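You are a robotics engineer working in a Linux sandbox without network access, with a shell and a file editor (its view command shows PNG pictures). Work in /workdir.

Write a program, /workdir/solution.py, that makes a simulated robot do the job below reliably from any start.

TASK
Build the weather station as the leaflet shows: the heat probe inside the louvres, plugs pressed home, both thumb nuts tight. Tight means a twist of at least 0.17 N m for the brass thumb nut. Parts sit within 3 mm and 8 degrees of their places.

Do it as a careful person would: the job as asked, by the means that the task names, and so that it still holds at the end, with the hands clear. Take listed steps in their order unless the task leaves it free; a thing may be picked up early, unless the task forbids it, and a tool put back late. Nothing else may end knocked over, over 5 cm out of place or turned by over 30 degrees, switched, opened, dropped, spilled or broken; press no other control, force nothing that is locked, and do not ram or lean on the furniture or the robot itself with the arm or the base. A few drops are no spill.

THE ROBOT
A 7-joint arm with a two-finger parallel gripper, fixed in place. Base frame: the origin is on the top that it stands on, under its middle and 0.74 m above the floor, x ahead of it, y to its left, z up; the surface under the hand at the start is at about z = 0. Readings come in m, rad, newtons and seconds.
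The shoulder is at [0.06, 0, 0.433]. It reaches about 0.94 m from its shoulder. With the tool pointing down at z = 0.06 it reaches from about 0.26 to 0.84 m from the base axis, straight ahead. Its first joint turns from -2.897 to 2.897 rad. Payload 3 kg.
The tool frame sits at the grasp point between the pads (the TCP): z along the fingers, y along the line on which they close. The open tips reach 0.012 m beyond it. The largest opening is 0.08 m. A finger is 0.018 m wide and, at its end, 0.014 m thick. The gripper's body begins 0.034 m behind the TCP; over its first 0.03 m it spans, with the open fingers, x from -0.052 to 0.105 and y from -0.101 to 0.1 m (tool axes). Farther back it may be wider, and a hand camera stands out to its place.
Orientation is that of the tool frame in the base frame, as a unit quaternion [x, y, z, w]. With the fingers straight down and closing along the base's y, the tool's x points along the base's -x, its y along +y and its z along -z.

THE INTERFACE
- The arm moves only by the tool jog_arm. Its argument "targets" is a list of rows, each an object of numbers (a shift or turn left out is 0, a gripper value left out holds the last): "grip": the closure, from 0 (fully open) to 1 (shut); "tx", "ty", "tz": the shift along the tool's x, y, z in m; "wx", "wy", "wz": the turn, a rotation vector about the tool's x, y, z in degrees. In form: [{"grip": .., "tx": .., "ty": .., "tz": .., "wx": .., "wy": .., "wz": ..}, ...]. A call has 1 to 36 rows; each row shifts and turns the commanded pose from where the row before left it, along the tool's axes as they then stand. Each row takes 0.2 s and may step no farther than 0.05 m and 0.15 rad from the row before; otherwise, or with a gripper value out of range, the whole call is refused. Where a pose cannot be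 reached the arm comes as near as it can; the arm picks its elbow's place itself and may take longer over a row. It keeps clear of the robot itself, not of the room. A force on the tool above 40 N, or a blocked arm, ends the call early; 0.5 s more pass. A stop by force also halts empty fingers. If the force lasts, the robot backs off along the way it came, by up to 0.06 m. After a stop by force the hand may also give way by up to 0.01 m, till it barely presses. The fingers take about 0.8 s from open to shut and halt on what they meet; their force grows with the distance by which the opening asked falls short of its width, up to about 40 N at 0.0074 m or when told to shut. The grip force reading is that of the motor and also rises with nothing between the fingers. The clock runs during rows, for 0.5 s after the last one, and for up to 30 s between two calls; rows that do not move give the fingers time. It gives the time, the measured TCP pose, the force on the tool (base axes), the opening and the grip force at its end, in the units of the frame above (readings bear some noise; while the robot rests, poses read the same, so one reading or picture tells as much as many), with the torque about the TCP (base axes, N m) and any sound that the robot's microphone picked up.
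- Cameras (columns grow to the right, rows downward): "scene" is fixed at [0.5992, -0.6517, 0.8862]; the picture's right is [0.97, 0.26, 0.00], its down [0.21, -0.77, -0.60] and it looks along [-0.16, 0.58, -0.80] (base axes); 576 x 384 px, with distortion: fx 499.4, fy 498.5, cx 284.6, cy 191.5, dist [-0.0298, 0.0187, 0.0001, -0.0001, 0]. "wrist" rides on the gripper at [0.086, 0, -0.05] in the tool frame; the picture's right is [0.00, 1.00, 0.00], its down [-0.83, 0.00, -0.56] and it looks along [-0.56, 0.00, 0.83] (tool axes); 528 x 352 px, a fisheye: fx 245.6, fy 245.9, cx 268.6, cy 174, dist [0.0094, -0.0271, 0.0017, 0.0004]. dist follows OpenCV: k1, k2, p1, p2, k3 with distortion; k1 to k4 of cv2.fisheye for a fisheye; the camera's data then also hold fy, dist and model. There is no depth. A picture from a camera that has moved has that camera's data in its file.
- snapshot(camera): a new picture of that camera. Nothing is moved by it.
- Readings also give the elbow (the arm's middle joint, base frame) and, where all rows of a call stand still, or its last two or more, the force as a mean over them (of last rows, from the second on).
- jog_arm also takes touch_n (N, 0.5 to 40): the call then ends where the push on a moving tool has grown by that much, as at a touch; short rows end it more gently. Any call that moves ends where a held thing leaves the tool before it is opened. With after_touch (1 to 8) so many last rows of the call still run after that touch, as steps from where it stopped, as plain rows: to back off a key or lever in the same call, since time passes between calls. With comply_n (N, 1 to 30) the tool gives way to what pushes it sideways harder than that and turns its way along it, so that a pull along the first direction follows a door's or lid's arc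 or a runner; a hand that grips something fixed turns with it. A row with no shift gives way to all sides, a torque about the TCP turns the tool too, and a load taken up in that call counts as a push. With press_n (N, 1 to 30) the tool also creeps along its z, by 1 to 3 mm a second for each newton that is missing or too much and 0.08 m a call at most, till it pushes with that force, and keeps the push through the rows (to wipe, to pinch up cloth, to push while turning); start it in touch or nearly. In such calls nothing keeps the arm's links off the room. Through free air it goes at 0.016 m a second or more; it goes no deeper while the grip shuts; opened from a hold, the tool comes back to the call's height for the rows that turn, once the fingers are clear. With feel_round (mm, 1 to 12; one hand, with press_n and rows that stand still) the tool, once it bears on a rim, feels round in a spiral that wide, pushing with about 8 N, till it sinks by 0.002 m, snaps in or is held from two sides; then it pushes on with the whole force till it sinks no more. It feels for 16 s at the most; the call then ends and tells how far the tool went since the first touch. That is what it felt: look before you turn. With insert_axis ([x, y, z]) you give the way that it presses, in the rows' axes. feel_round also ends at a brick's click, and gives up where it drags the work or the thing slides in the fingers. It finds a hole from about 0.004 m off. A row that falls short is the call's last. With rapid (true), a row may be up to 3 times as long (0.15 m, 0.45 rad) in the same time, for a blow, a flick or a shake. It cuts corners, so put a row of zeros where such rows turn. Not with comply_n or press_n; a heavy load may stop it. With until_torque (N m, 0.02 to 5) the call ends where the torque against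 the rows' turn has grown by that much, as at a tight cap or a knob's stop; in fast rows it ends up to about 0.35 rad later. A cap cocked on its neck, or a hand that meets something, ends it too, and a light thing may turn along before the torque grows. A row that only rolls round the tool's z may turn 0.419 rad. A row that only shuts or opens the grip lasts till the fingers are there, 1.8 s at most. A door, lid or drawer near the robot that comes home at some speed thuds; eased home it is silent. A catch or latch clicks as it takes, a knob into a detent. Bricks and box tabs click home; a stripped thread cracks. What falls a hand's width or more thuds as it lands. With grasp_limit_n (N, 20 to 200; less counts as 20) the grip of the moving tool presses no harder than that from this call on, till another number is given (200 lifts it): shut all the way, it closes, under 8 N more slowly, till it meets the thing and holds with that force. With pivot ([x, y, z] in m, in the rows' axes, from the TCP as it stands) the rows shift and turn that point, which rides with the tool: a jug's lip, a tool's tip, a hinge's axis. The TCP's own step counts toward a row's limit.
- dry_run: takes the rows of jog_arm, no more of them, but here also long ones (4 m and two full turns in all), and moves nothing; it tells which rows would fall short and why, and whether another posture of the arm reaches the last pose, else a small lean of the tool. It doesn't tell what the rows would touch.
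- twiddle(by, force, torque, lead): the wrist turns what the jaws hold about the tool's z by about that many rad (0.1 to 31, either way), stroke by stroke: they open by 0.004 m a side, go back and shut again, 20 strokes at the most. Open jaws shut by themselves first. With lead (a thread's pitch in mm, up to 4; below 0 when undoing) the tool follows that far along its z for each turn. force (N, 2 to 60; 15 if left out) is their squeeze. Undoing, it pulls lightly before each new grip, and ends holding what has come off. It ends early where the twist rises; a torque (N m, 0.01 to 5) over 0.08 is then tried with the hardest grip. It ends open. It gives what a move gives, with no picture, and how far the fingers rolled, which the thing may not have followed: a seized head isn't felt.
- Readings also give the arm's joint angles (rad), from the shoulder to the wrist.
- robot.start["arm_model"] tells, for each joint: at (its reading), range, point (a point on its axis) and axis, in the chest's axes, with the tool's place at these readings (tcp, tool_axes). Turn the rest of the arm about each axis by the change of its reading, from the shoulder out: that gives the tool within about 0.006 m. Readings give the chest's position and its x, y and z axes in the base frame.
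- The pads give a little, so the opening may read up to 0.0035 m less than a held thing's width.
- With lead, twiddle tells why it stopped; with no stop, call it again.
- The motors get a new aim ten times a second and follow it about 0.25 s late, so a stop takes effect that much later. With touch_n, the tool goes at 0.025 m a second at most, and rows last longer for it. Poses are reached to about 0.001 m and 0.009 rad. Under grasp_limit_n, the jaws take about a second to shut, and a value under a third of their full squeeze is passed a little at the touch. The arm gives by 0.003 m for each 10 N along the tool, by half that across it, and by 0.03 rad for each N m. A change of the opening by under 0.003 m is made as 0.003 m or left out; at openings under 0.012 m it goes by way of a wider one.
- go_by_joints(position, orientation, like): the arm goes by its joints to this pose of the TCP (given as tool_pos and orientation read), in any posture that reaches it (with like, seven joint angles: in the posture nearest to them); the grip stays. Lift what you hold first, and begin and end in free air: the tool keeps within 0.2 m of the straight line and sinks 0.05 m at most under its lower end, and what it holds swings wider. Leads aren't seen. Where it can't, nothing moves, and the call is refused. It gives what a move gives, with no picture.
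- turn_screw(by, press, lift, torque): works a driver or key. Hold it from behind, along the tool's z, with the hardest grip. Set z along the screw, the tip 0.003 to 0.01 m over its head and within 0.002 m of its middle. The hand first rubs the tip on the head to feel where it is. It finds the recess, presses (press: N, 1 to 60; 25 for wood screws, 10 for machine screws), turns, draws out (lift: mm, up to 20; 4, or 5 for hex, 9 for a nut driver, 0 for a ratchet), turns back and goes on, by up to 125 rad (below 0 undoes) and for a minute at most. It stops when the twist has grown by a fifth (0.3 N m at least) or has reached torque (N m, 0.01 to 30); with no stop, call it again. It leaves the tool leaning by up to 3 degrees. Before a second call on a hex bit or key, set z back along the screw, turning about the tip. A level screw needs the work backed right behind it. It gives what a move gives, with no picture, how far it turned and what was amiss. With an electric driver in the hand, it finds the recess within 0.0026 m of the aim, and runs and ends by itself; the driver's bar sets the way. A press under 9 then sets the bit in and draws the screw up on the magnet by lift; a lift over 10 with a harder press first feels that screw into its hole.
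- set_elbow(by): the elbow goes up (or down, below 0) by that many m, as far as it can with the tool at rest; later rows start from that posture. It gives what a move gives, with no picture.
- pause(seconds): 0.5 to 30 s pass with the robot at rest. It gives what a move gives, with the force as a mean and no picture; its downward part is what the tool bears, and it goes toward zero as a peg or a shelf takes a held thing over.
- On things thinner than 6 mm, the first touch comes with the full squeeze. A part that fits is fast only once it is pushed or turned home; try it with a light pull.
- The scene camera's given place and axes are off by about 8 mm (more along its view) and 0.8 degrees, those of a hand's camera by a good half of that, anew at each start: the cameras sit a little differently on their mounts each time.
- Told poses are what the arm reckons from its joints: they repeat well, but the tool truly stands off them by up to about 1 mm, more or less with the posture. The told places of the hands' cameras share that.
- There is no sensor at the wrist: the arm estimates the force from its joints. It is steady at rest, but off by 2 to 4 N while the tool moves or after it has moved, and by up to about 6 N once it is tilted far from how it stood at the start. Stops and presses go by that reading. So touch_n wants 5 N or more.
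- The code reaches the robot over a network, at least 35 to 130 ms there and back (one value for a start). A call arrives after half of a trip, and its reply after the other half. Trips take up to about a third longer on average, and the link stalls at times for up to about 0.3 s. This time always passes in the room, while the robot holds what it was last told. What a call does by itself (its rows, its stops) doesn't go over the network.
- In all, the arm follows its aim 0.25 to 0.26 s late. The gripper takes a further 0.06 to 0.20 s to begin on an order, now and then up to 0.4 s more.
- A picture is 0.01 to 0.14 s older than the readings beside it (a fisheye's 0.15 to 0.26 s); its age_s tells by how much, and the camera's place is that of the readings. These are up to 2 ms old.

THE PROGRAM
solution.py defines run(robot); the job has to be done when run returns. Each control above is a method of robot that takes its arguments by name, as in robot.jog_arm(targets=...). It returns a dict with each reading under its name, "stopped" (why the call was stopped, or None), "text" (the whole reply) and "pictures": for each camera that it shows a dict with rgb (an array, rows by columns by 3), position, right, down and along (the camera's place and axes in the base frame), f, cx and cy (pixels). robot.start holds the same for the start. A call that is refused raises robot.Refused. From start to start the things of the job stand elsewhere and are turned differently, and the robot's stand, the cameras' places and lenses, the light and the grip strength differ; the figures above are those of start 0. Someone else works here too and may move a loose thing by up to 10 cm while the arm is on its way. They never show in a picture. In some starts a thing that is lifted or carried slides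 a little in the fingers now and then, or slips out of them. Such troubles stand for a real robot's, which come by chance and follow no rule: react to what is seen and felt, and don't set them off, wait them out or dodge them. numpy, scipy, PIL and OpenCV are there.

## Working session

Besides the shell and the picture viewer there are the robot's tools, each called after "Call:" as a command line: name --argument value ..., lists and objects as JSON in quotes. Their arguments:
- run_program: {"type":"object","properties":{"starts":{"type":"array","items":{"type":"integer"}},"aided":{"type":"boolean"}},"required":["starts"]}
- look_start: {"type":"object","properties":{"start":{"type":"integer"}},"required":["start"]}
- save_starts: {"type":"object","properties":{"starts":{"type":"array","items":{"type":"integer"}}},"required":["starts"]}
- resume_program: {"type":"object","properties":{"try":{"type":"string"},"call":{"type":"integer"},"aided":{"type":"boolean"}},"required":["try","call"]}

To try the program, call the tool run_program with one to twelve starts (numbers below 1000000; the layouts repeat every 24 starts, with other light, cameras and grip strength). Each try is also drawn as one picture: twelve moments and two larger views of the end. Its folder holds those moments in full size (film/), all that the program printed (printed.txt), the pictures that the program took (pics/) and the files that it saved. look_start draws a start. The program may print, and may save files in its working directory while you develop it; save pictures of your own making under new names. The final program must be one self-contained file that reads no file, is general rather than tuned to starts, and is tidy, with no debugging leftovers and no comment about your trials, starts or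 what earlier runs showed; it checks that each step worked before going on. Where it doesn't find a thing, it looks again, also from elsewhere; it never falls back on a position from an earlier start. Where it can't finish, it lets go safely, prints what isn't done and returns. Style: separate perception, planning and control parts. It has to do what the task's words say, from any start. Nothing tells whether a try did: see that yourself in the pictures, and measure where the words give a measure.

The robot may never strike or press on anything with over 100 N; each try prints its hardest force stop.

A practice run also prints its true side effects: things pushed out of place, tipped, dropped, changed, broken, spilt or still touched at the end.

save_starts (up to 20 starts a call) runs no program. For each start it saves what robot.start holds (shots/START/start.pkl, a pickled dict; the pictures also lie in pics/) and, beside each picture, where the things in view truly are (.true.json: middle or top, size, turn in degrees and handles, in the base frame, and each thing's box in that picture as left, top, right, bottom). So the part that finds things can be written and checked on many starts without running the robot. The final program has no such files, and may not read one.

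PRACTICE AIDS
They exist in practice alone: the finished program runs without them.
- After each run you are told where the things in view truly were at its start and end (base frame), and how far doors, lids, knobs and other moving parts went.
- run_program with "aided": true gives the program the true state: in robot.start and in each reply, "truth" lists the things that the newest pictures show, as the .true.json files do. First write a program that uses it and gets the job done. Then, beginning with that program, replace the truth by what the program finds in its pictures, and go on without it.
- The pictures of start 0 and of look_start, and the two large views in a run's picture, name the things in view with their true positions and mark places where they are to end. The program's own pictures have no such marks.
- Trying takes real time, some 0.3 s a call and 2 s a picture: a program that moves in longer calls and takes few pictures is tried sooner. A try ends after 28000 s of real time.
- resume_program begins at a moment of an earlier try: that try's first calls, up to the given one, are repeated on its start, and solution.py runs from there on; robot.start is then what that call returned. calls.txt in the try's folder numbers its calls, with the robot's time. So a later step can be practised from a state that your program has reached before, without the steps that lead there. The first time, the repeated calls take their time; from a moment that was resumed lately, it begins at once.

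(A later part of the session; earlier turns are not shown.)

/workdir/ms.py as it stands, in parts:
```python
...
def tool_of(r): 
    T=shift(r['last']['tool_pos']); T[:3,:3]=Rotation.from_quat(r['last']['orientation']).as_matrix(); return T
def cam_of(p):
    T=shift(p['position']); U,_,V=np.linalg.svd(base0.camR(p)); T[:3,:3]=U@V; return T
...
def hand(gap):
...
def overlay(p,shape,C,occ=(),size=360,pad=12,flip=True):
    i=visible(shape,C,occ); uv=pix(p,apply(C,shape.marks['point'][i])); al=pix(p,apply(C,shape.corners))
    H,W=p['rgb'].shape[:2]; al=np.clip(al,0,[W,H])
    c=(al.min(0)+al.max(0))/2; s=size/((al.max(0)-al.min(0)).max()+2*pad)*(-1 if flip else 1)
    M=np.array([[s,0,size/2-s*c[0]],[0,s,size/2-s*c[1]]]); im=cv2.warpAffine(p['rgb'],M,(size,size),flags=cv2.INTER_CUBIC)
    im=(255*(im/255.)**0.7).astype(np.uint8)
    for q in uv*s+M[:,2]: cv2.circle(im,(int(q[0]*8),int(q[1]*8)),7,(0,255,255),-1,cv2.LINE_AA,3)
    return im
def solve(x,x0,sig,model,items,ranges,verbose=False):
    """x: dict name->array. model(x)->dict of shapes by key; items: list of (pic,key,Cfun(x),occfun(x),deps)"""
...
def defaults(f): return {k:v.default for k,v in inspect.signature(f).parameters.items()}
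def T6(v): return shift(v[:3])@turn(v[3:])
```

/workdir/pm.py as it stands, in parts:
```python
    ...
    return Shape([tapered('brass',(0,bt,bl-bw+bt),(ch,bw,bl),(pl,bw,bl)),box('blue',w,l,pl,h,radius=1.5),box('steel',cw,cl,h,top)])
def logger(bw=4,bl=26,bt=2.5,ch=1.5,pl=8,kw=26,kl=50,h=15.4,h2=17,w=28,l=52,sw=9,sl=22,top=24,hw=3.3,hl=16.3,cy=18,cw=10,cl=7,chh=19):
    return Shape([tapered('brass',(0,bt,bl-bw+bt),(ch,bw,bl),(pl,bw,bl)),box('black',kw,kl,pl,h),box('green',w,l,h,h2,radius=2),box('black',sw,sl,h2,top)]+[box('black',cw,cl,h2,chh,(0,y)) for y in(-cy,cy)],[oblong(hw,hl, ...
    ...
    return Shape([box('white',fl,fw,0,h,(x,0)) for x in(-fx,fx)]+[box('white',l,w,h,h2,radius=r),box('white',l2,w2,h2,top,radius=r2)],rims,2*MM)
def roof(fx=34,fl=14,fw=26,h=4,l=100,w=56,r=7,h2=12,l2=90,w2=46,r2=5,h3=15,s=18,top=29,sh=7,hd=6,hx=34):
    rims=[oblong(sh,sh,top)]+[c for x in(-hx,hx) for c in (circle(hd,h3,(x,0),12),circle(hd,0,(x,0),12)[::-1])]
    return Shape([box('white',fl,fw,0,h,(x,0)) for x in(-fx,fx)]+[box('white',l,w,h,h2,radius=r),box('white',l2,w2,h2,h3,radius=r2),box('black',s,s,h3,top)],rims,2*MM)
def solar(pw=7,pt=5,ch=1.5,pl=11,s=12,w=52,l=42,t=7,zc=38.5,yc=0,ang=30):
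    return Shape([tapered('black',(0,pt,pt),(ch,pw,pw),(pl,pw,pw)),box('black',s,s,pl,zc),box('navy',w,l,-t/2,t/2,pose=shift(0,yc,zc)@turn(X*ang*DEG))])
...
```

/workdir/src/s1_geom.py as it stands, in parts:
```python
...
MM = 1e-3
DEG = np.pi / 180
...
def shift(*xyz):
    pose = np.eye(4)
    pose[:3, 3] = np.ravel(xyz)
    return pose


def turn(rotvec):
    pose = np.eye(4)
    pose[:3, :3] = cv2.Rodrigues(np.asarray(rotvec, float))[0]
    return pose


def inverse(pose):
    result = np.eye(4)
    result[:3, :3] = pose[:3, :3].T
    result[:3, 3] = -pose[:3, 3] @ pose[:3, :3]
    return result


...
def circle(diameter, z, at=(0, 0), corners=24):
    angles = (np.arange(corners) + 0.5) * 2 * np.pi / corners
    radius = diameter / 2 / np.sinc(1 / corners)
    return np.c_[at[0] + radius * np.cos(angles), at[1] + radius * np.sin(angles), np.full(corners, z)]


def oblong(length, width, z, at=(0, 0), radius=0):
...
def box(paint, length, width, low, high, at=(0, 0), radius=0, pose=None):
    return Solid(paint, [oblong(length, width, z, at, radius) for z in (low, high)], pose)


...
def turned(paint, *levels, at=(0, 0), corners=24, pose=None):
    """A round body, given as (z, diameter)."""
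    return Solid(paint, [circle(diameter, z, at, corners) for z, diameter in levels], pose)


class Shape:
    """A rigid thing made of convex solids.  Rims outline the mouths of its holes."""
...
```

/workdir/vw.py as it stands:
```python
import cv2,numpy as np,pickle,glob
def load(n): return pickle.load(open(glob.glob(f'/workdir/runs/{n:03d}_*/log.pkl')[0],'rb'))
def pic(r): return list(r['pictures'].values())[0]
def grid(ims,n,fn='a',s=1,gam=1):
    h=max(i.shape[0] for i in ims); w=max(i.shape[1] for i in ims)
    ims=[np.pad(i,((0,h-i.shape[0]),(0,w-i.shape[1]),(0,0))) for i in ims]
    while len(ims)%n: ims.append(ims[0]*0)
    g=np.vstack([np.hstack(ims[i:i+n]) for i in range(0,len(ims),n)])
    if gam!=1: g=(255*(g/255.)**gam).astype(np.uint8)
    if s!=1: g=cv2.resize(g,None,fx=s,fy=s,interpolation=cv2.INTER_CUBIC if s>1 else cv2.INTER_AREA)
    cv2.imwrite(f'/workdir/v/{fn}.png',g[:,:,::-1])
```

View /workdir/v/a.png

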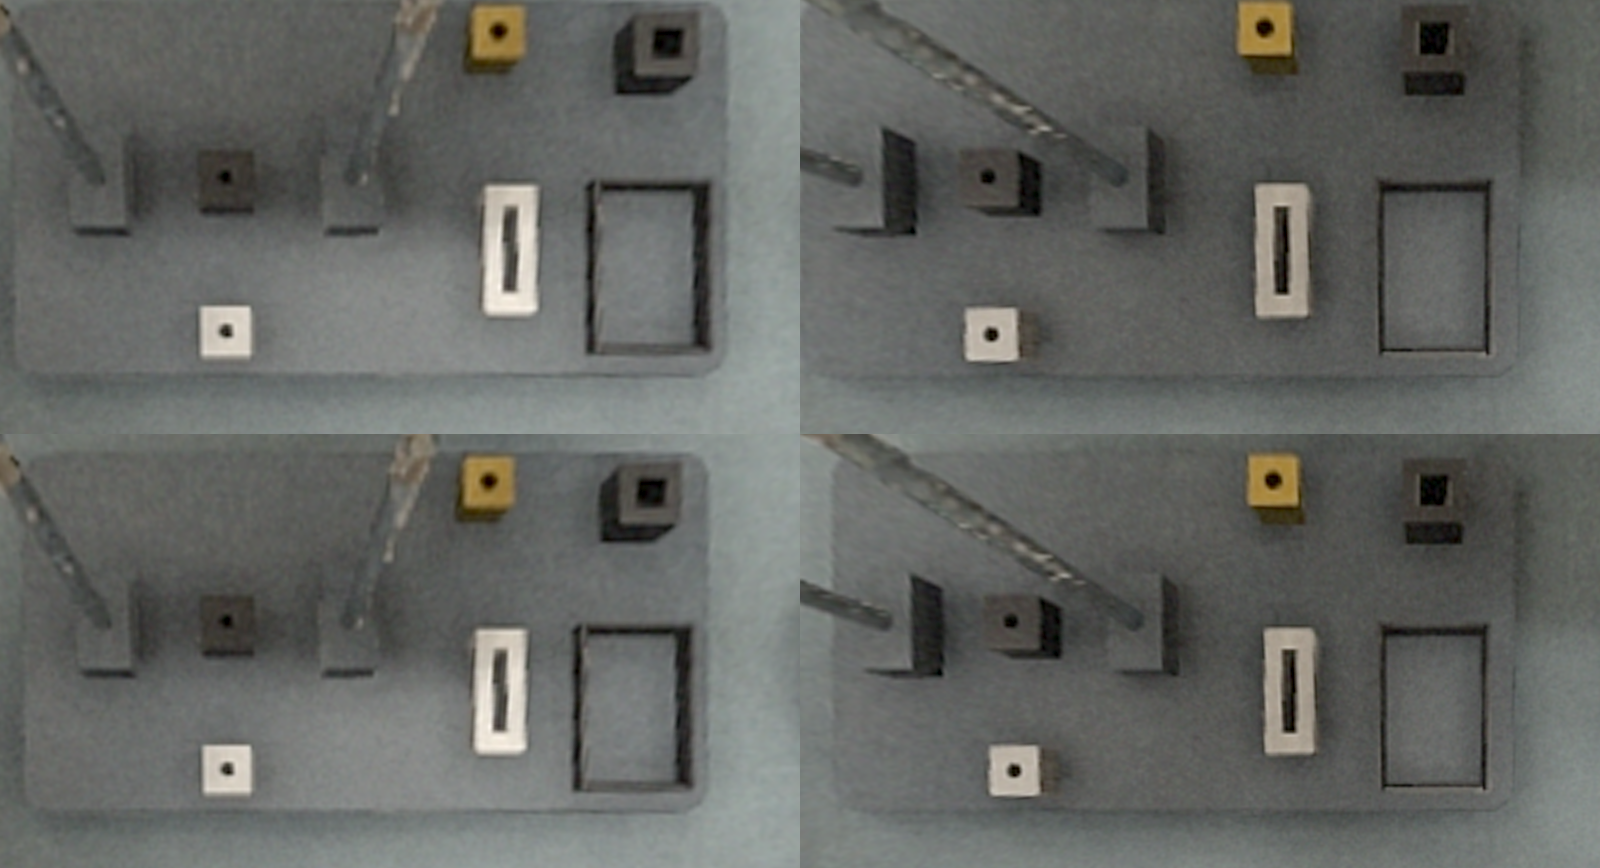

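```bash
cd /workdir; cat >> pm.py <<'E'
def base(x0=-62,x1=148,y0=-56,y1=56,t=8,ps=15,ph=20,sx=0,sy=-44,ss=15,sh=20,lx=82,ly=-21,lw=15,ll=37,lh=18,ax=78,ay=41,as_=15,ah=21,ox=123,oy=37,os_=18,oh=22,tx=123,ty=-26,tw=33,tl=49,tt=2,th=15,rx=34,bl=14,bw=26,bh=22,rd=5,rh=122,rt=126,rtd=2.5,hd=4.3,ahd=4.8,ohw=7.3,lhw=4.3,lhl=26.3):
    S=[box('slate',x1-x0,y1-y0,0,t,((x0+x1)/2,(y0+y1)/2),8),box('black',ps,ps,t,ph),box('white',ss,ss,t,sh,(sx,sy)),box('white',lw,ll,t,lh,(lx,ly)),box('brass',as_,as_,t,ah,(ax,ay)),box('black',os_,os_,t,oh,(ox,oy))]
    for s in(-1,1):
        S+=[box('black',tt,tl,t,th,(tx+s*(tw-tt)/2,ty)),box('black',tw,tt,t,th,(tx,ty+s*(tl-tt)/2)),box('slate',bl,bw,t,bh,(s*rx,0)),turned('steel',(bh,rd),(rh,rd),(rt,rtd),at=(s*rx,0),corners=12)]
    return Shape(S,[circle(hd,ph,corners=12),circle(hd,sh,(sx,sy),12),circle(ahd,ah,(ax,ay),12),oblong(ohw,ohw,oh,(ox,oy)),oblong(lhw,lhl,lh,(lx,ly))],2.5*MM)
E
cat > fitbase.py <<'E'
from ms import *
F=shift(0.509,-0.233,0)@turn(-Z*45*DEG); B0=F@shift(-0.192,0.094,0.006)
D=defaults(base); x={'base':np.array(list(D.values()),float)}; sig={'base':np.full(len(D),3.)}; items=[]
for n in(6,8):
    x[f'm{n}']=np.zeros(6); sig[f'm{n}']=[0.004]*3+[0.01]*3; x[f'b{n}']=np.zeros(6); sig[f'b{n}']=[0.01,0.01,0.001,0.002,0.002,0.02]
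    for j,r in enumerate(load(n)[:14]):
        p=pic(r); c=cam_of(p); v=f'v{n}_{j}'; x[v]=np.zeros(6); sig[v]=[0.0003]*3+[0.001]*3; h=hand(0.08); T=inverse(c)@tool_of(r)
        items.append((p,'base',lambda x,c=c,n=n,v=v:inverse(c@T6(x[f'm{n}'])@T6(x[v]))@B0@T6(x[f'b{n}']),lambda x,h=h,T=T,n=n:[(h,inverse(T6(x[f'm{n}']))@T)],[f'm{n}',f'b{n}',v]))
x0={k:v.copy() for k,v in x.items()}; model=lambda k,v:base(*v)
s0=dict(sig); s0['base']=sig['base']*1e-4
solve(x,x0,s0,model,items,[10,10,8,8,6,6,5],1)
sd=solve(x,x0,sig,model,items,[5,5,4,4,3,3,2,2,2,2],1)
print(', '.join(f'{k}={v:.2f}' for k,v in zip(D,x['base'])))
for k in x:
    if k!='base' and k[:2]!='v8': print(k,(x[k]*1000).round(2),(sd[k]*1000).round(2) if k[0]!='v' else '')
pickle.dump(x,open('basefit.pkl','wb'))
grid([overlay(it[0],base(*x['base']),it[2](x),it[3](x),880,5) for it in (items[8],items[14+6])],2)
E
time python3 fitbase.py
```

```text
10 28265 med 2.057 polbias 0.203
10 28762 med 1.75 polbias 0.068
8 28686 med 1.41 polbias 0.023
8 28886 med 1.258 polbias -0.041
6 28436 med 1.045 polbias -0.091
6 28536 med 0.994 polbias -0.115
5 28128 med 0.928 polbias -0.12
5 28186 med 0.907 polbias -0.123
5 28238 med 0.721 polbias -0.119
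4 27919 med 0.583 polbias -0.107
4 28080 med 0.522 polbias -0.096
3 27673 med 0.453 polbias -0.086
3 27785 med 0.414 polbias -0.08
2 27257 med 0.372 polbias -0.069
2 27344 med 0.343 polbias -0.06
2 27418 med 0.326 polbias -0.056
2 27503 med 0.312 polbias -0.055
x0=-63.07, x1=148.59, y0=-55.45, y1=55.43, t=6.99, ps=16.01, ph=17.95, sx=0.03, sy=-43.64, ss=14.24, sh=17.08, lx=80.97, ly=-20.41, lw=14.33, ll=36.36, lh=17.32, ax=76.98, ay=40.37, as_=14.00, ah=19.44, ox=123.58, oy=36.23, os_=17.92, oh=21.57, tx=123.17, ty=-24.60, tw=33.11, tl=49.74, tt=0.97, th=14.25, rx=35.65, bl=14.32, bw=28.14, bh=18.67, rd=4.17, rh=119.04, rt=123.25, rtd=1.76, hd=3.67, ahd=4.62, ohw=8.35, lhw=4.16, lhl=24.42
m6 [-1.32 -1.77  2.14  6.04 -2.03  0.36] [0.23 0.29 0.53 0.47 0.94 1.38]
b6 [ 1.07 -3.54  1.04 -1.9   0.43  0.33] [0.14 0.14 0.5  0.47 0.41 1.63]
v6_0 [ 0.23 -0.05 -0.33 -1.01 -0.74  0.7 ] 
v6_1 [-0.02 -0.07 -0.49 -0.82 -1.28  1.41] 
v6_2 [-0.38 -0.01 -0.39 -0.49  0.09 -1.15] 
v6_3 [-0.34 -0.1   0.    0.41  0.82  0.37] 
v6_4 [-0.01 -0.02  0.3  -0.06  0.67  0.13] 
v6_5 [ 0.34  0.2  -0.15 -0.23  1.58 -1.03] 
v6_6 [-0.71  0.02 -0.17  0.27 -2.3  -0.4 ] 
v6_7 [-0.06 -0.04  0.22  0.06  0.94 -0.28] 
v6_8 [ 0.58 -0.35  0.16 -0.65  0.16 -0.06] 
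v6_9 [-0.31 -0.05  0.61  0.32 -0.51  0.08] 
v6_10 [ 0.01  0.04  0.25  0.12  1.25 -0.36] 
v6_11 [ 0.37  0.32 -0.51  0.38 -0.25 -0.33] 
v6_12 [ 0.42 -0.03  0.16  1.5  -0.25  0.03] 
v6_13 [-0.12  0.13  0.37  0.24 -0.22  0.87] 
m8 [ 0.98  3.72  3.36  0.14 -3.74  7.71] [0.22 0.29 0.54 0.46 0.95 1.42]
b8 [ 1.13 -4.06  6.92 -4.02  1.45 -3.68] [0.14 0.15 0.5  0.47 0.41 1.67]
real	0m18.306s
user	0m32.913s
sys	0m0.332s
```

View /workdir/v/a.png

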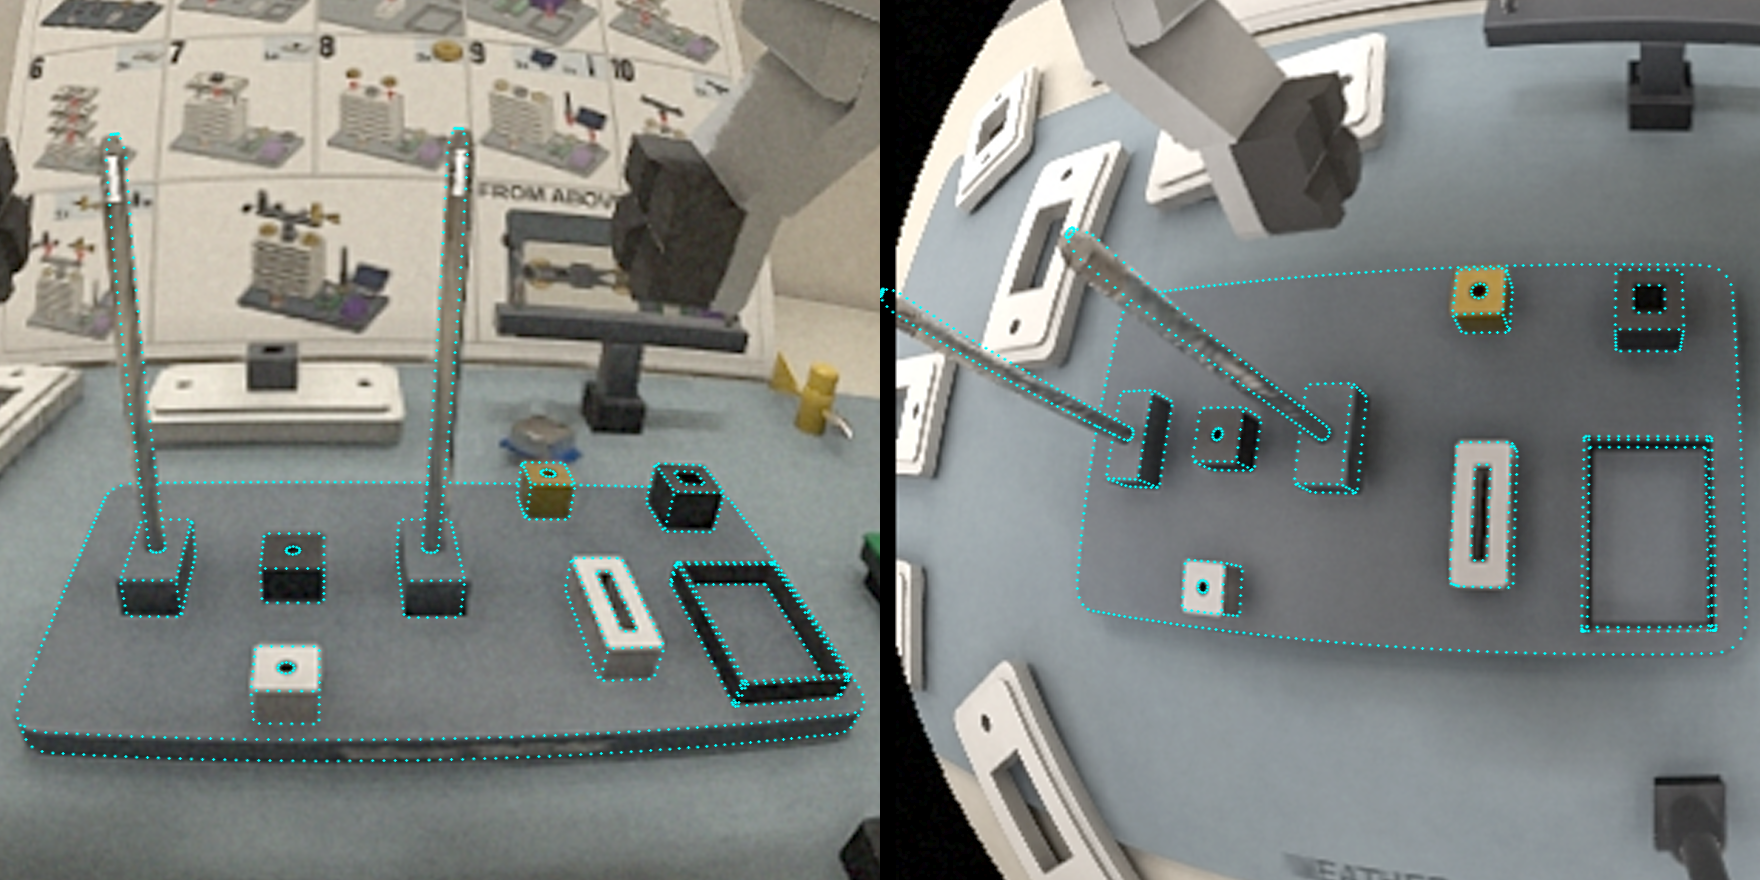

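```bash
cd /workdir; python3 - <<'E'
s=open('pm.py').read()
a=s.index("def base("); b=s.index("\n",a)
s=s[:a]+"def base(x0=-62.5,x1=147,y0=-55,y1=55,t=7,ps=16,ph=18,sx=0,sy=-43,ss=14,sh=17,lx=80,ly=-20,lw=14,ll=36,lh=17,ax=76,ay=40,as_=14,ah=19,ox=122,oy=36,os_=18,oh=21,tx=122,ty=-24,tw=33,tl=49,tt=1.6,th=14,rx=35,bl=14,bw=28,bh=19,rd=5,rh=119,rt=123,rtd=2.5,hd=4,ahd=4.8,ohw=8.3,lhw=4.3,lhl=24.3):"+s[b:]
open('pm.py','w').write(s)
s=open('fitbase.py').read()
s=s.replace("x[f'b{n}']=np.zeros(6)","x[f'f{n}']=np.zeros(4); sig[f'f{n}']=[0.01,0.002,0.01,0.01]; x[f'b{n}']=np.zeros(6)").replace("n=n,v=v:inverse(","n=n,v=v:KK(x[f'f{n}'])@inverse(").replace("f'b{n}',v]","f'b{n}',f'f{n}',v]").replace("-0.192,0.094","-0.191,0.090")
s=s.replace("D=defaults","def KK(f): return np.array([[1+f[0],0,f[2],0],[0,1+f[0]+f[1],f[3],0],[0,0,1,0],[0,0,0,1]])\nD=defaults")
s=s.replace("[10,10,8,8,6,6,5],1","[10,10,8,8,6,6,5,5,5,4,4,4,4,3,3,3,3]").replace("[5,5,4,4,3,3,2,2,2,2],1","[4,4,3,3,3,3,2,2,2,2]").replace("if k!='base' and k[:2]!='v8'","if k!='base' and k[:1]!='v'")
s=s.replace("print(', '","solve(x,x0,sig,model,items,[2],1); print(np.std([x[k] for k in x if k[0]=='v'],0)*1000)\nprint(', '")
open('fitbase.py','w').write(s)
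E
export OPENBLAS_NUM_THREADS=1; python3 fitbase.py;  sed -i 's/\[0.01,0.002,0.01,0.01\]/[1e-6]*4/' fitbase.py; python3 fitbase.py
```

```text
2 28137 med 0.236 polbias -0.011
[0.22203494 0.14422867 0.27129874 0.46435796 0.60430674 0.94892292]
x0=-62.72, x1=147.49, y0=-55.05, y1=54.97, t=7.78, ps=15.88, ph=18.83, sx=0.00, sy=-43.23, ss=14.15, sh=18.05, lx=80.38, ly=-20.13, lw=14.23, ll=36.09, lh=18.22, ax=76.39, ay=40.17, as_=13.90, ah=20.04, ox=122.62, oy=36.11, os_=17.82, oh=22.14, tx=122.47, ty=-24.32, tw=32.91, tl=49.41, tt=0.47, th=14.92, rx=36.12, bl=15.65, bw=27.86, bh=19.64, rd=5.63, rh=120.32, rt=123.38, rtd=2.78, hd=3.63, ahd=4.60, ohw=8.27, lhw=4.12, lhl=24.25
m6 [-1.68 -1.14  3.91 11.53 -1.95  0.96] [0.23 0.31 0.55 1.02 1.   1.36]
f6 [-1.57 -2.41 -1.87 -3.86] [1.31 0.47 0.67 1.36]
b6 [ 0.44  0.56  0.68  1.46  1.68 -0.16] [0.14 0.14 0.49 0.43 0.41 1.61]
m8 [-0.2   1.42 10.63  6.85  0.11  5.1 ] [0.21 0.3  0.54 0.98 0.97 1.33]
f8 [-1.3  -3.12 -1.89 -3.07] [1.26 0.46 0.62 1.32]
b8 [ 0.58 -0.9   0.44  2.88  0.68  0.36] [0.14 0.14 0.49 0.42 0.41 1.57]
2 28105 med 0.239 polbias -0.013
[0.23836656 0.14715233 0.27942101 0.53834385 0.65754155 0.95961965]
x0=-62.64, x1=147.41, y0=-54.91, y1=54.84, t=7.70, ps=15.87, ph=18.70, sx=0.05, sy=-43.15, ss=14.13, sh=17.97, lx=80.35, ly=-20.08, lw=14.21, ll=36.02, lh=18.04, ax=76.39, ay=40.12, as_=13.91, ah=19.83, ox=122.55, oy=36.04, os_=17.79, oh=21.94, tx=122.35, ty=-24.25, tw=32.85, tl=49.28, tt=0.43, th=14.76, rx=36.14, bl=15.68, bw=27.79, bh=19.51, rd=5.63, rh=120.09, rt=123.19, rtd=2.82, hd=3.62, ahd=4.59, ohw=8.24, lhw=4.11, lhl=24.20
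m6 [-1.59 -1.24  3.59  7.13 -0.7   1.31] [0.22 0.29 0.53 0.44 0.92 1.35]
f6 [-0. -0. -0. -0.] [0. 0. 0. 0.]
b6 [ 0.52  0.53  0.86  1.62  1.06 -0.49] [0.14 0.14 0.49 0.43 0.39 1.6 ]
m8 [-0.1   1.25 10.29  2.7   1.26  5.27] [0.21 0.28 0.52 0.43 0.9  1.33]
f8 [-0. -0. -0. -0.] [0. 0. 0. 0.]
b8 [ 0.68 -0.92  0.68  3.21 -0.25  0.09] [0.14 0.14 0.49 0.42 0.38 1.57]
```

```bash
cd /workdir; cat > fitparts.py <<'E'
from ms import *
import pm,sys
L=load(9); TR={t['name']:t for r in L[::-1] for t in r['truth'] if t['name']!='screen louvre' and t['name']!='brass thumb nut'}
N={'sniffer':('smoke sniffer',22,0,0),'probe':('heat probe',40,0,0),'logger':('logger board',20,90,0),'cell':('purple cell pack',20.5,90,0),'radio':('radio module',26,90,0),'louvre':('screen louvre',15.5,0,0),'roof':('screen roof',15,0,0),'nut':('brass thumb nut',14,0,4),'solar':('solar panel',40,90,0),'aerial':('stub aerial',55,0,0),'cross':('cross arm',42,0,0),'vane':('wind vane',30,180,5),'cups':('cup wheel',30,-25,5)}
sel=sys.argv[1:] or list(N)
x={'m':np.array([-0.1,1.25,10.29,2.7,1.26,5.27])*MM,'s':np.array([-7.5,-1,0,0,0,0])*MM}; sig={'m':[0.0005]*3+[0.001]*3,'s':[0.01]*3+[0.02]*3}; items=[]
for k in sel:
    name,h,yaw,dx=N[k]; D=defaults(getattr(pm,k)); x[k]=np.array(list(D.values()),float); sig[k]=np.array([1e-4 if n=='top' or (n in('l','w') and (k,n)!=('solar','l')) else 2. for n in D])
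    G=shift(dx*MM,0,h*MM)@turn(Y*np.pi)@turn(Z*yaw*DEG); x['g'+k]=np.zeros(6); sig['g'+k]=[0.005]*3+[0.05,0.05,0.3]
    for j,r in enumerate([r for r in L if r['tag'] in(name+':show',name+':held',name+':shut')]):
        p=pic(r); T=inverse(cam_of(p))@tool_of(r); c='m' if p['model']=='fisheye' else 's'; v=f'v{k}{j}'; x[v]=np.zeros(6); sig[v]=[0.0003]*3+[0.005 if k not in('louvre','roof','cross') else 0.02]*3
        if c=='m': sig[v]=[0.0001]*3+[0.002]*3
        items.append((p,k,lambda x,T=T,c=c,v=v,G=G,k=k:inverse(T6(x[c]))@T@T6(x[v])@G@T6(x['g'+k]),lambda x,h=hand(r['last']['finger_gap']),T=T,c=c:[(h,inverse(T6(x[c]))@T)],[c,v,'g'+k]))
x0={k:v.copy() for k,v in x.items()}; model=lambda k,v:getattr(pm,k)(*v)
import os
if os.path.exists('partfit.pkl'): x['s']=x0['s']=pickle.load(open('partfit.pkl','rb'))['s']; sig['s']=[0.0005]*3+[0.003]*3
s0={k:v*1e-4 if k in N else v for k,v in sig.items()}
solve(x,x0,s0,model,items,[12,12,10,10,8,8,6,6])
sd=solve(x,x0,sig,model,items,[8,8,7,7,6,6,5,5,4,4,3,3,3,2,2]); solve(x,x0,sig,model,items,[2],1)
for k in sel: print(k,', '.join(f'{n}={v:.1f}' for n,v in zip(defaults(getattr(pm,k)),x[k])),(x['g'+k]*1000).round(1))
print(x['m']*1000,x['s']*1000); pickle.dump(x,open('partfit.pkl','wb'))
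ims=[overlay(it[0],model(it[1],x[it[1]]),it[2](x),it[3](x),300,4) for i,it in enumerate(items) if i%6 in(1,3,5)]
grid(ims[:24],6); 
if len(ims)>24: grid(ims[24:],6,'b')
E
export OPENBLAS_NUM_THREADS=1; sed -i 's/fx=34/fx=35.5/;s/hx=34/hx=35.5/;s/fw=26/fw=28/;s/pw=7,pt=5/pw=8,pt=6/' pm.py; time python3 fitparts.py
```

```text
2 9759 med 0.237 polbias 0.04
sniffer tip=3.0, tl=3.1, pd=3.0, pl=9.1, d=18.5, h=19.1, d2=18.5, h2=19.3, d3=14.9, top=27.0 [  1.8  -0.6   0.4  -1.   26.6 109.8]
probe tip=2.6, tl=6.0, pd=3.9, pl=8.8, d=14.0, h=46.5, d2=10.1, h2=60.8, d3=9.7, top=63.0 [   1.2   -0.9   -1.4  -13.6   -9.3 -192.2]
logger bw=3.1, bl=24.3, bt=2.8, ch=2.8, pl=7.9, kw=26.7, kl=50.2, h=16.6, h2=16.4, w=28.0, l=52.0, sw=9.1, sl=21.7, top=24.0, hw=3.3, hl=16.2, cy=18.6, cw=11.6, cl=9.3, chh=18.6 [ -0.1   0.1   0.4 -17.7   2.4   7.6]
cell w=28.0, l=44.0, top=22.0, r=2.3 [ -0.6   0.4  -0.4 -24.8  11.1  -5.5]
radio bw=3.2, bl=15.1, bt=2.9, ch=1.6, pl=6.6, h=8.2, w=18.0, l=26.0, cw=17.8, cl=17.7, top=16.0 [-0.2 -0.6  0.1  7.3  1.1 -0.5]
louvre fx=36.0, fl=14.1, fw=27.9, h=4.0, l=100.0, w=56.0, r=6.0, h2=12.0, l2=90.0, w2=46.0, r2=5.2, top=15.0, wl=41.9, ww=22.8, hd=7.1, hx=36.0 [-1.2  0.   0.6  9.6 -5.1  1.1]
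roof fx=36.0, fl=14.0, fw=27.9, h=4.0, l=100.0, w=56.0, r=5.9, h2=12.0, l2=89.9, w2=46.0, r2=5.0, h3=14.9, s=19.5, top=29.0, sh=8.3, hd=7.1, hx=35.9 [ 0.7  0.   0.5 18.1  1.3 -0.6]
nut bd=13.8, h=4.2, d=25.1, top=14.0, hd=6.5 [  2.   -0.5   1.3   7.4  34.2 147.5]
solar pw=8.2, pt=6.1, ch=2.5, pl=12.8, s=13.9, w=52.0, l=42.7, t=8.1, zc=37.2, yc=-1.4, ang=31.9 [-0.1  2.8  0.7  2.5 -0.6  3.9]
aerial tip=1.5, tl=5.9, pd=5.1, pl=10.4, d=13.0, h=35.6, d2=8.1, h2=39.6, d3=5.9, top=83.0 [ 1.5 -0.4 -0.9 -1.6 -5.  95.3]
cross pw=7.9, pt=7.0, ch=1.9, pl=9.5, s=13.7, h=37.2, h2=46.8, l=108.0, w=14.0, px=46.3, pd=4.1, h3=56.8, tip=2.1, top=59.0 [ 1.8  0.4  0.4 14.5  0.3 -3.2]
vane d=15.9, h=28.0, d2=15.1, top=32.0, z=13.7, sd=3.3, n0=16.3, n1=23.3, n2=32.2, nd=9.2, t0=18.2, t1=40.5, th0=6.3, th1=21.9, tt=1.5, hd=4.6 [ 0.2  0.2 -1.1 -4.9 19.7 -1.5]
cups d=16.1, h=26.3, d2=12.2, top=32.0, z=10.6, sd=2.9, R=28.7, cd=18.4, off=-0.9, hd=4.6 [-0.9 -1.   0.3 -6.4 -6.2  2.9]
[0.80757751 1.67840302 9.16749875 2.92404681 1.8519635  5.71344425] [-7.63707463  0.13947707 -1.44727337 20.87993297  2.08910248 10.57178837]
real	0m26.790s
user	0m26.040s
sys	0m0.503s
```

View /workdir/v/a.png

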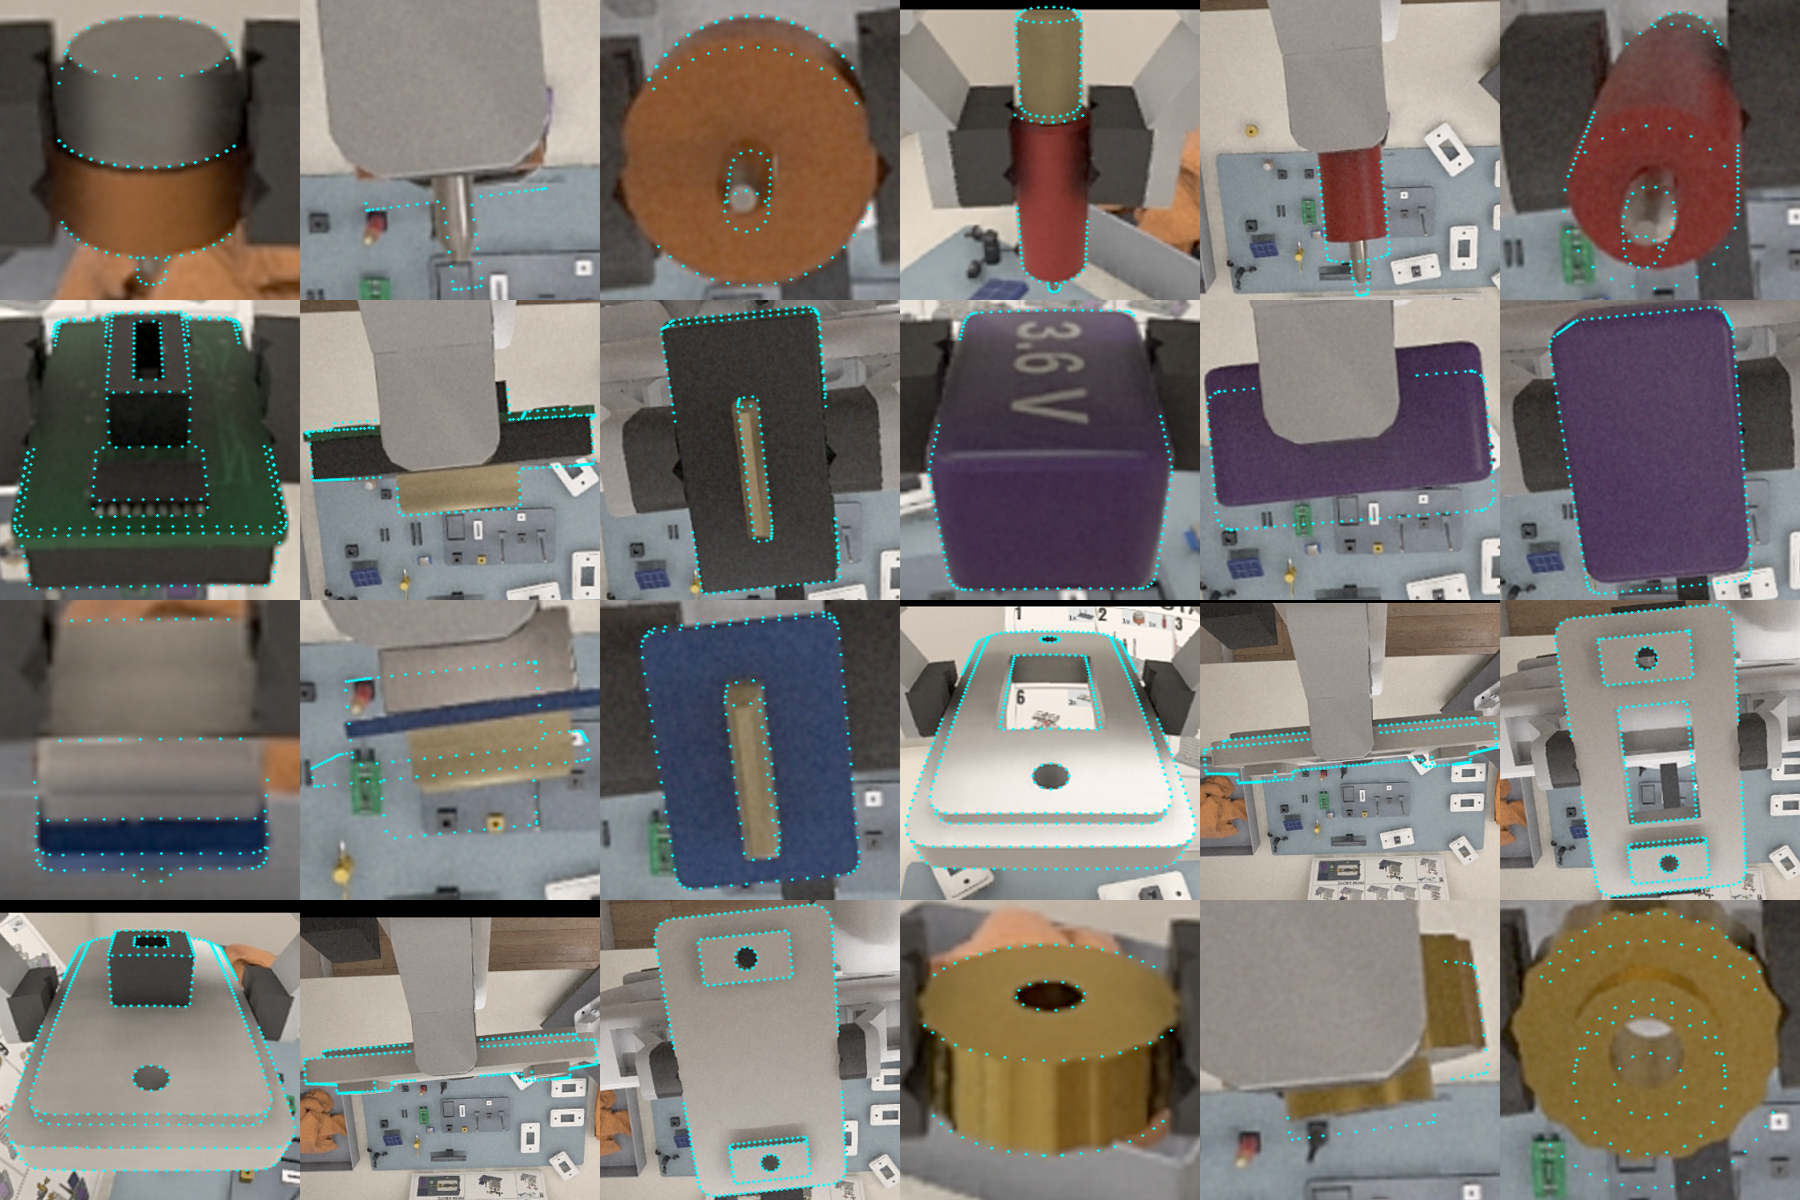

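View /workdir/v/b.png

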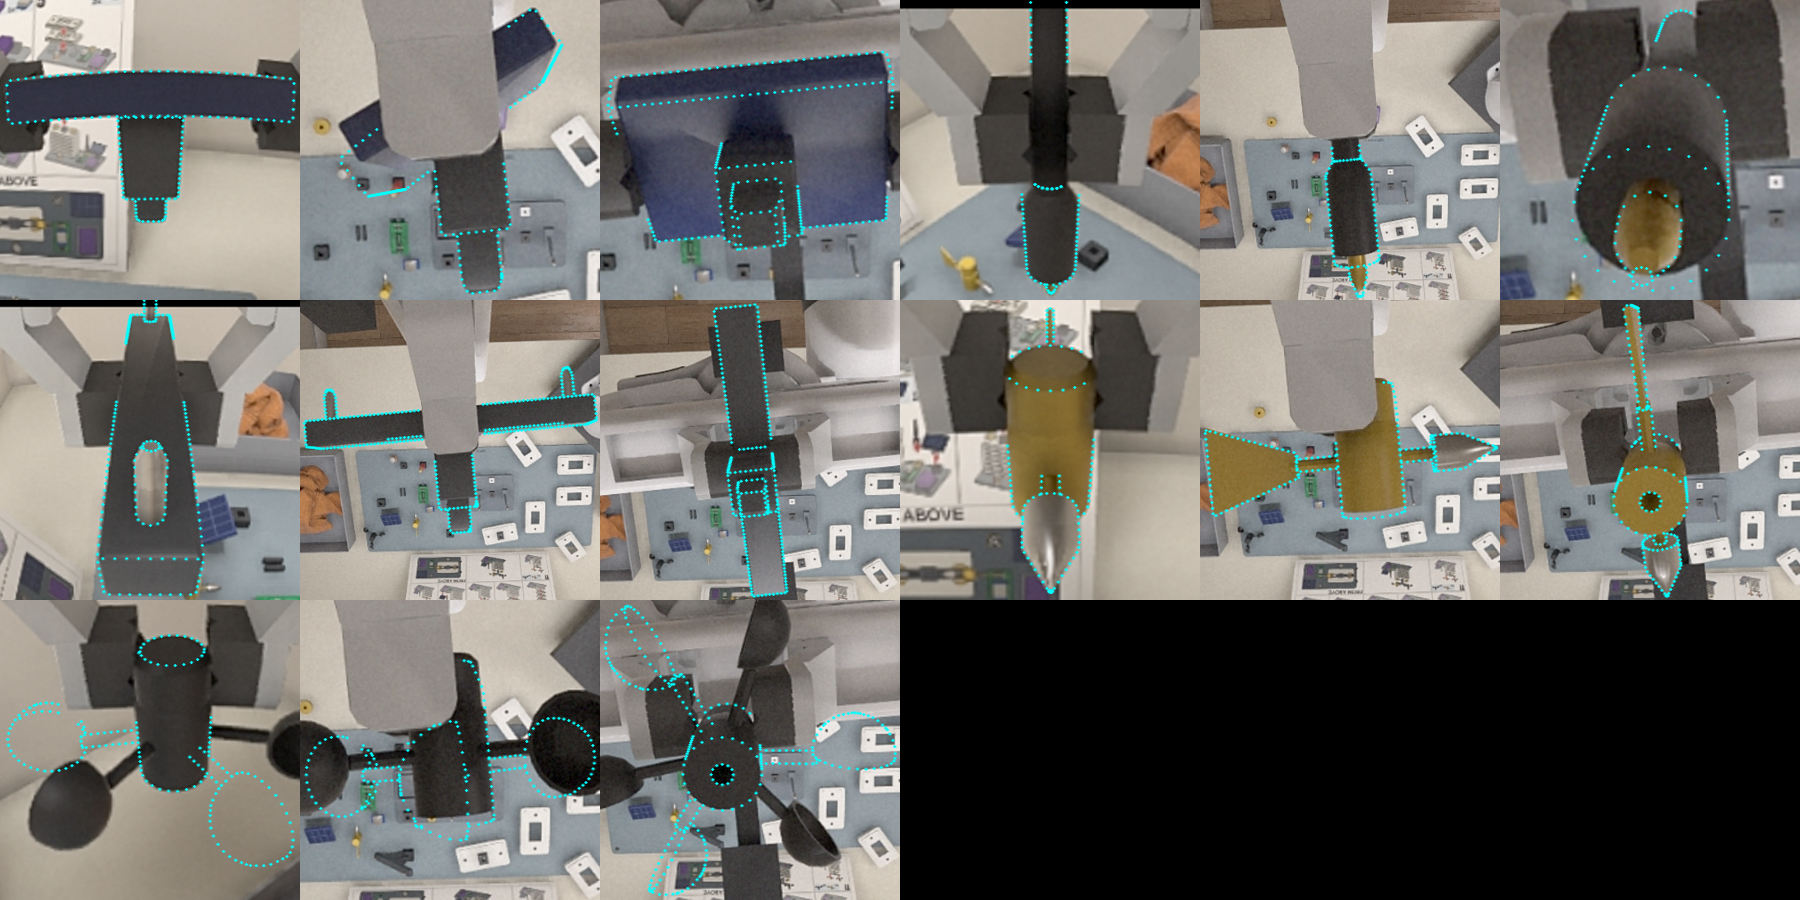

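```bash
cd /workdir; export OPENBLAS_NUM_THREADS=1; python3 - <<'E'
import pickle
x=pickle.load(open('partfit.pkl','rb')); x['s'][1]-=0.0033; x['s'][0]-=0.0003; pickle.dump(x,open('partfit.pkl','wb'))
E
sed -i "s/30,-25,5/30,15,5/; s/sig\['s'\]=\[0.0005\]\*3+\[0.003\]\*3/sig['s']=[0.002]*3+[0.01]*3/; s/('radio module',26,90,0)/('radio module',26,90,2)/; s/('solar panel',40,90,0)/('solar panel',40,90,2)/; s/i%6 in(1,3,5)/i%6 in(2,3) and it[1] not in('louvre','roof','cell') or i%6==5 and it[1] in('cups','solar','radio','cross')/" fitparts.py; sed -i 's/fx=35.5/fx=36/;s/hx=35.5/hx=36/;s/pl=11,s=12/pl=12,s=14/;s/s=18,top=29,sh=7,hd=6/s=20,top=29,sh=8.3,hd=7/;s/bw=4,bl=26/bw=4,bl=24/' pm.py; python3 fitparts.py
```

```text
2 10772 med 0.219 polbias 0.039
sniffer tip=1.7, tl=3.9, pd=4.0, pl=9.8, d=19.1, h=19.2, d2=17.5, h2=23.2, d3=14.1, top=27.0 [   1.    -0.3    0.4   -3.9   -8.7 -123.9]
probe tip=1.8, tl=2.4, pd=4.0, pl=10.0, d=14.0, h=45.1, d2=10.1, h2=61.0, d3=8.2, top=63.0 [ 1.000e-01 -6.000e-01 -1.300e+00 -9.400e+00 -1.240e+01 -3.909e+02]
logger bw=3.3, bl=24.6, bt=1.6, ch=5.0, pl=8.3, kw=27.2, kl=50.3, h=16.9, h2=16.6, w=28.0, l=52.0, sw=8.9, sl=22.1, top=24.0, hw=3.3, hl=16.5, cy=16.5, cw=12.1, cl=11.0, chh=16.7 [-0.   1.6  0.1 -1.1  7.2  0.4]
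cell w=28.0, l=44.0, top=22.0, r=2.2 [-0.3  1.2 -0.5 -3.9  4.4  1.7]
radio bw=3.1, bl=16.2, bt=1.3, ch=1.5, pl=6.5, h=8.3, w=18.0, l=26.0, cw=16.9, cl=17.9, top=16.0 [ 0.1 -0.4  0.4 31.6 -5.7  7.7]
louvre fx=36.4, fl=13.8, fw=27.8, h=3.9, l=100.0, w=56.0, r=6.0, h2=12.1, l2=90.1, w2=46.1, r2=5.3, top=15.0, wl=41.9, ww=22.0, hd=7.1, hx=36.0 [-1.1  0.2  0.   9.9 -5.2  1.1]
roof fx=36.0, fl=14.0, fw=27.9, h=4.0, l=100.0, w=56.0, r=6.0, h2=12.0, l2=90.0, w2=46.0, r2=5.0, h3=15.0, s=19.6, top=29.0, sh=8.3, hd=7.1, hx=36.0 [ 0.5  0.3 -0.3 18.3  2.1 -0.5]
nut bd=14.0, h=4.2, d=25.0, top=14.0, hd=6.7 [  2.1  -0.1   0.5   6.1  40.6 -15.5]
solar pw=8.1, pt=5.8, ch=2.1, pl=13.2, s=13.8, w=52.0, l=39.6, t=7.8, zc=39.9, yc=-1.7, ang=25.4 [ 0.2  1.  -0.  -8.2 -3.6  6.6]
aerial tip=2.3, tl=3.2, pd=5.0, pl=11.1, d=13.0, h=33.1, d2=8.0, h2=37.4, d3=5.8, top=83.0 [  0.6  -0.1  -0.9   0.2  -5.7 -84.2]
cross pw=8.0, pt=5.7, ch=2.2, pl=13.1, s=13.7, h=37.7, h2=46.9, l=108.0, w=14.0, px=46.1, pd=4.1, h3=56.6, tip=2.1, top=59.0 [ 1.2  0.5 -0.6 11.3  3.3 -2.4]
vane d=15.9, h=28.3, d2=12.2, top=32.0, z=13.3, sd=1.9, n0=16.9, n1=22.4, n2=29.2, nd=9.1, t0=17.6, t1=40.3, th0=5.2, th1=23.6, tt=1.4, hd=4.7 [  1.3  -0.   -0.9  -1.5 -13.   -1.6]
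cups d=15.9, h=29.7, d2=11.5, top=32.0, z=12.1, sd=3.2, R=29.1, cd=18.0, off=-2.0, hd=4.6 [-2.200e+00  1.000e-01  3.000e-01 -1.560e+01 -1.800e+00  1.072e+02]
[1.01743149 1.17483011 9.71993211 3.0075038  2.15800584 5.90914604] [-9.07380702 -3.71132662 -1.42526332  5.85519104  9.3880087  12.80703032]
```

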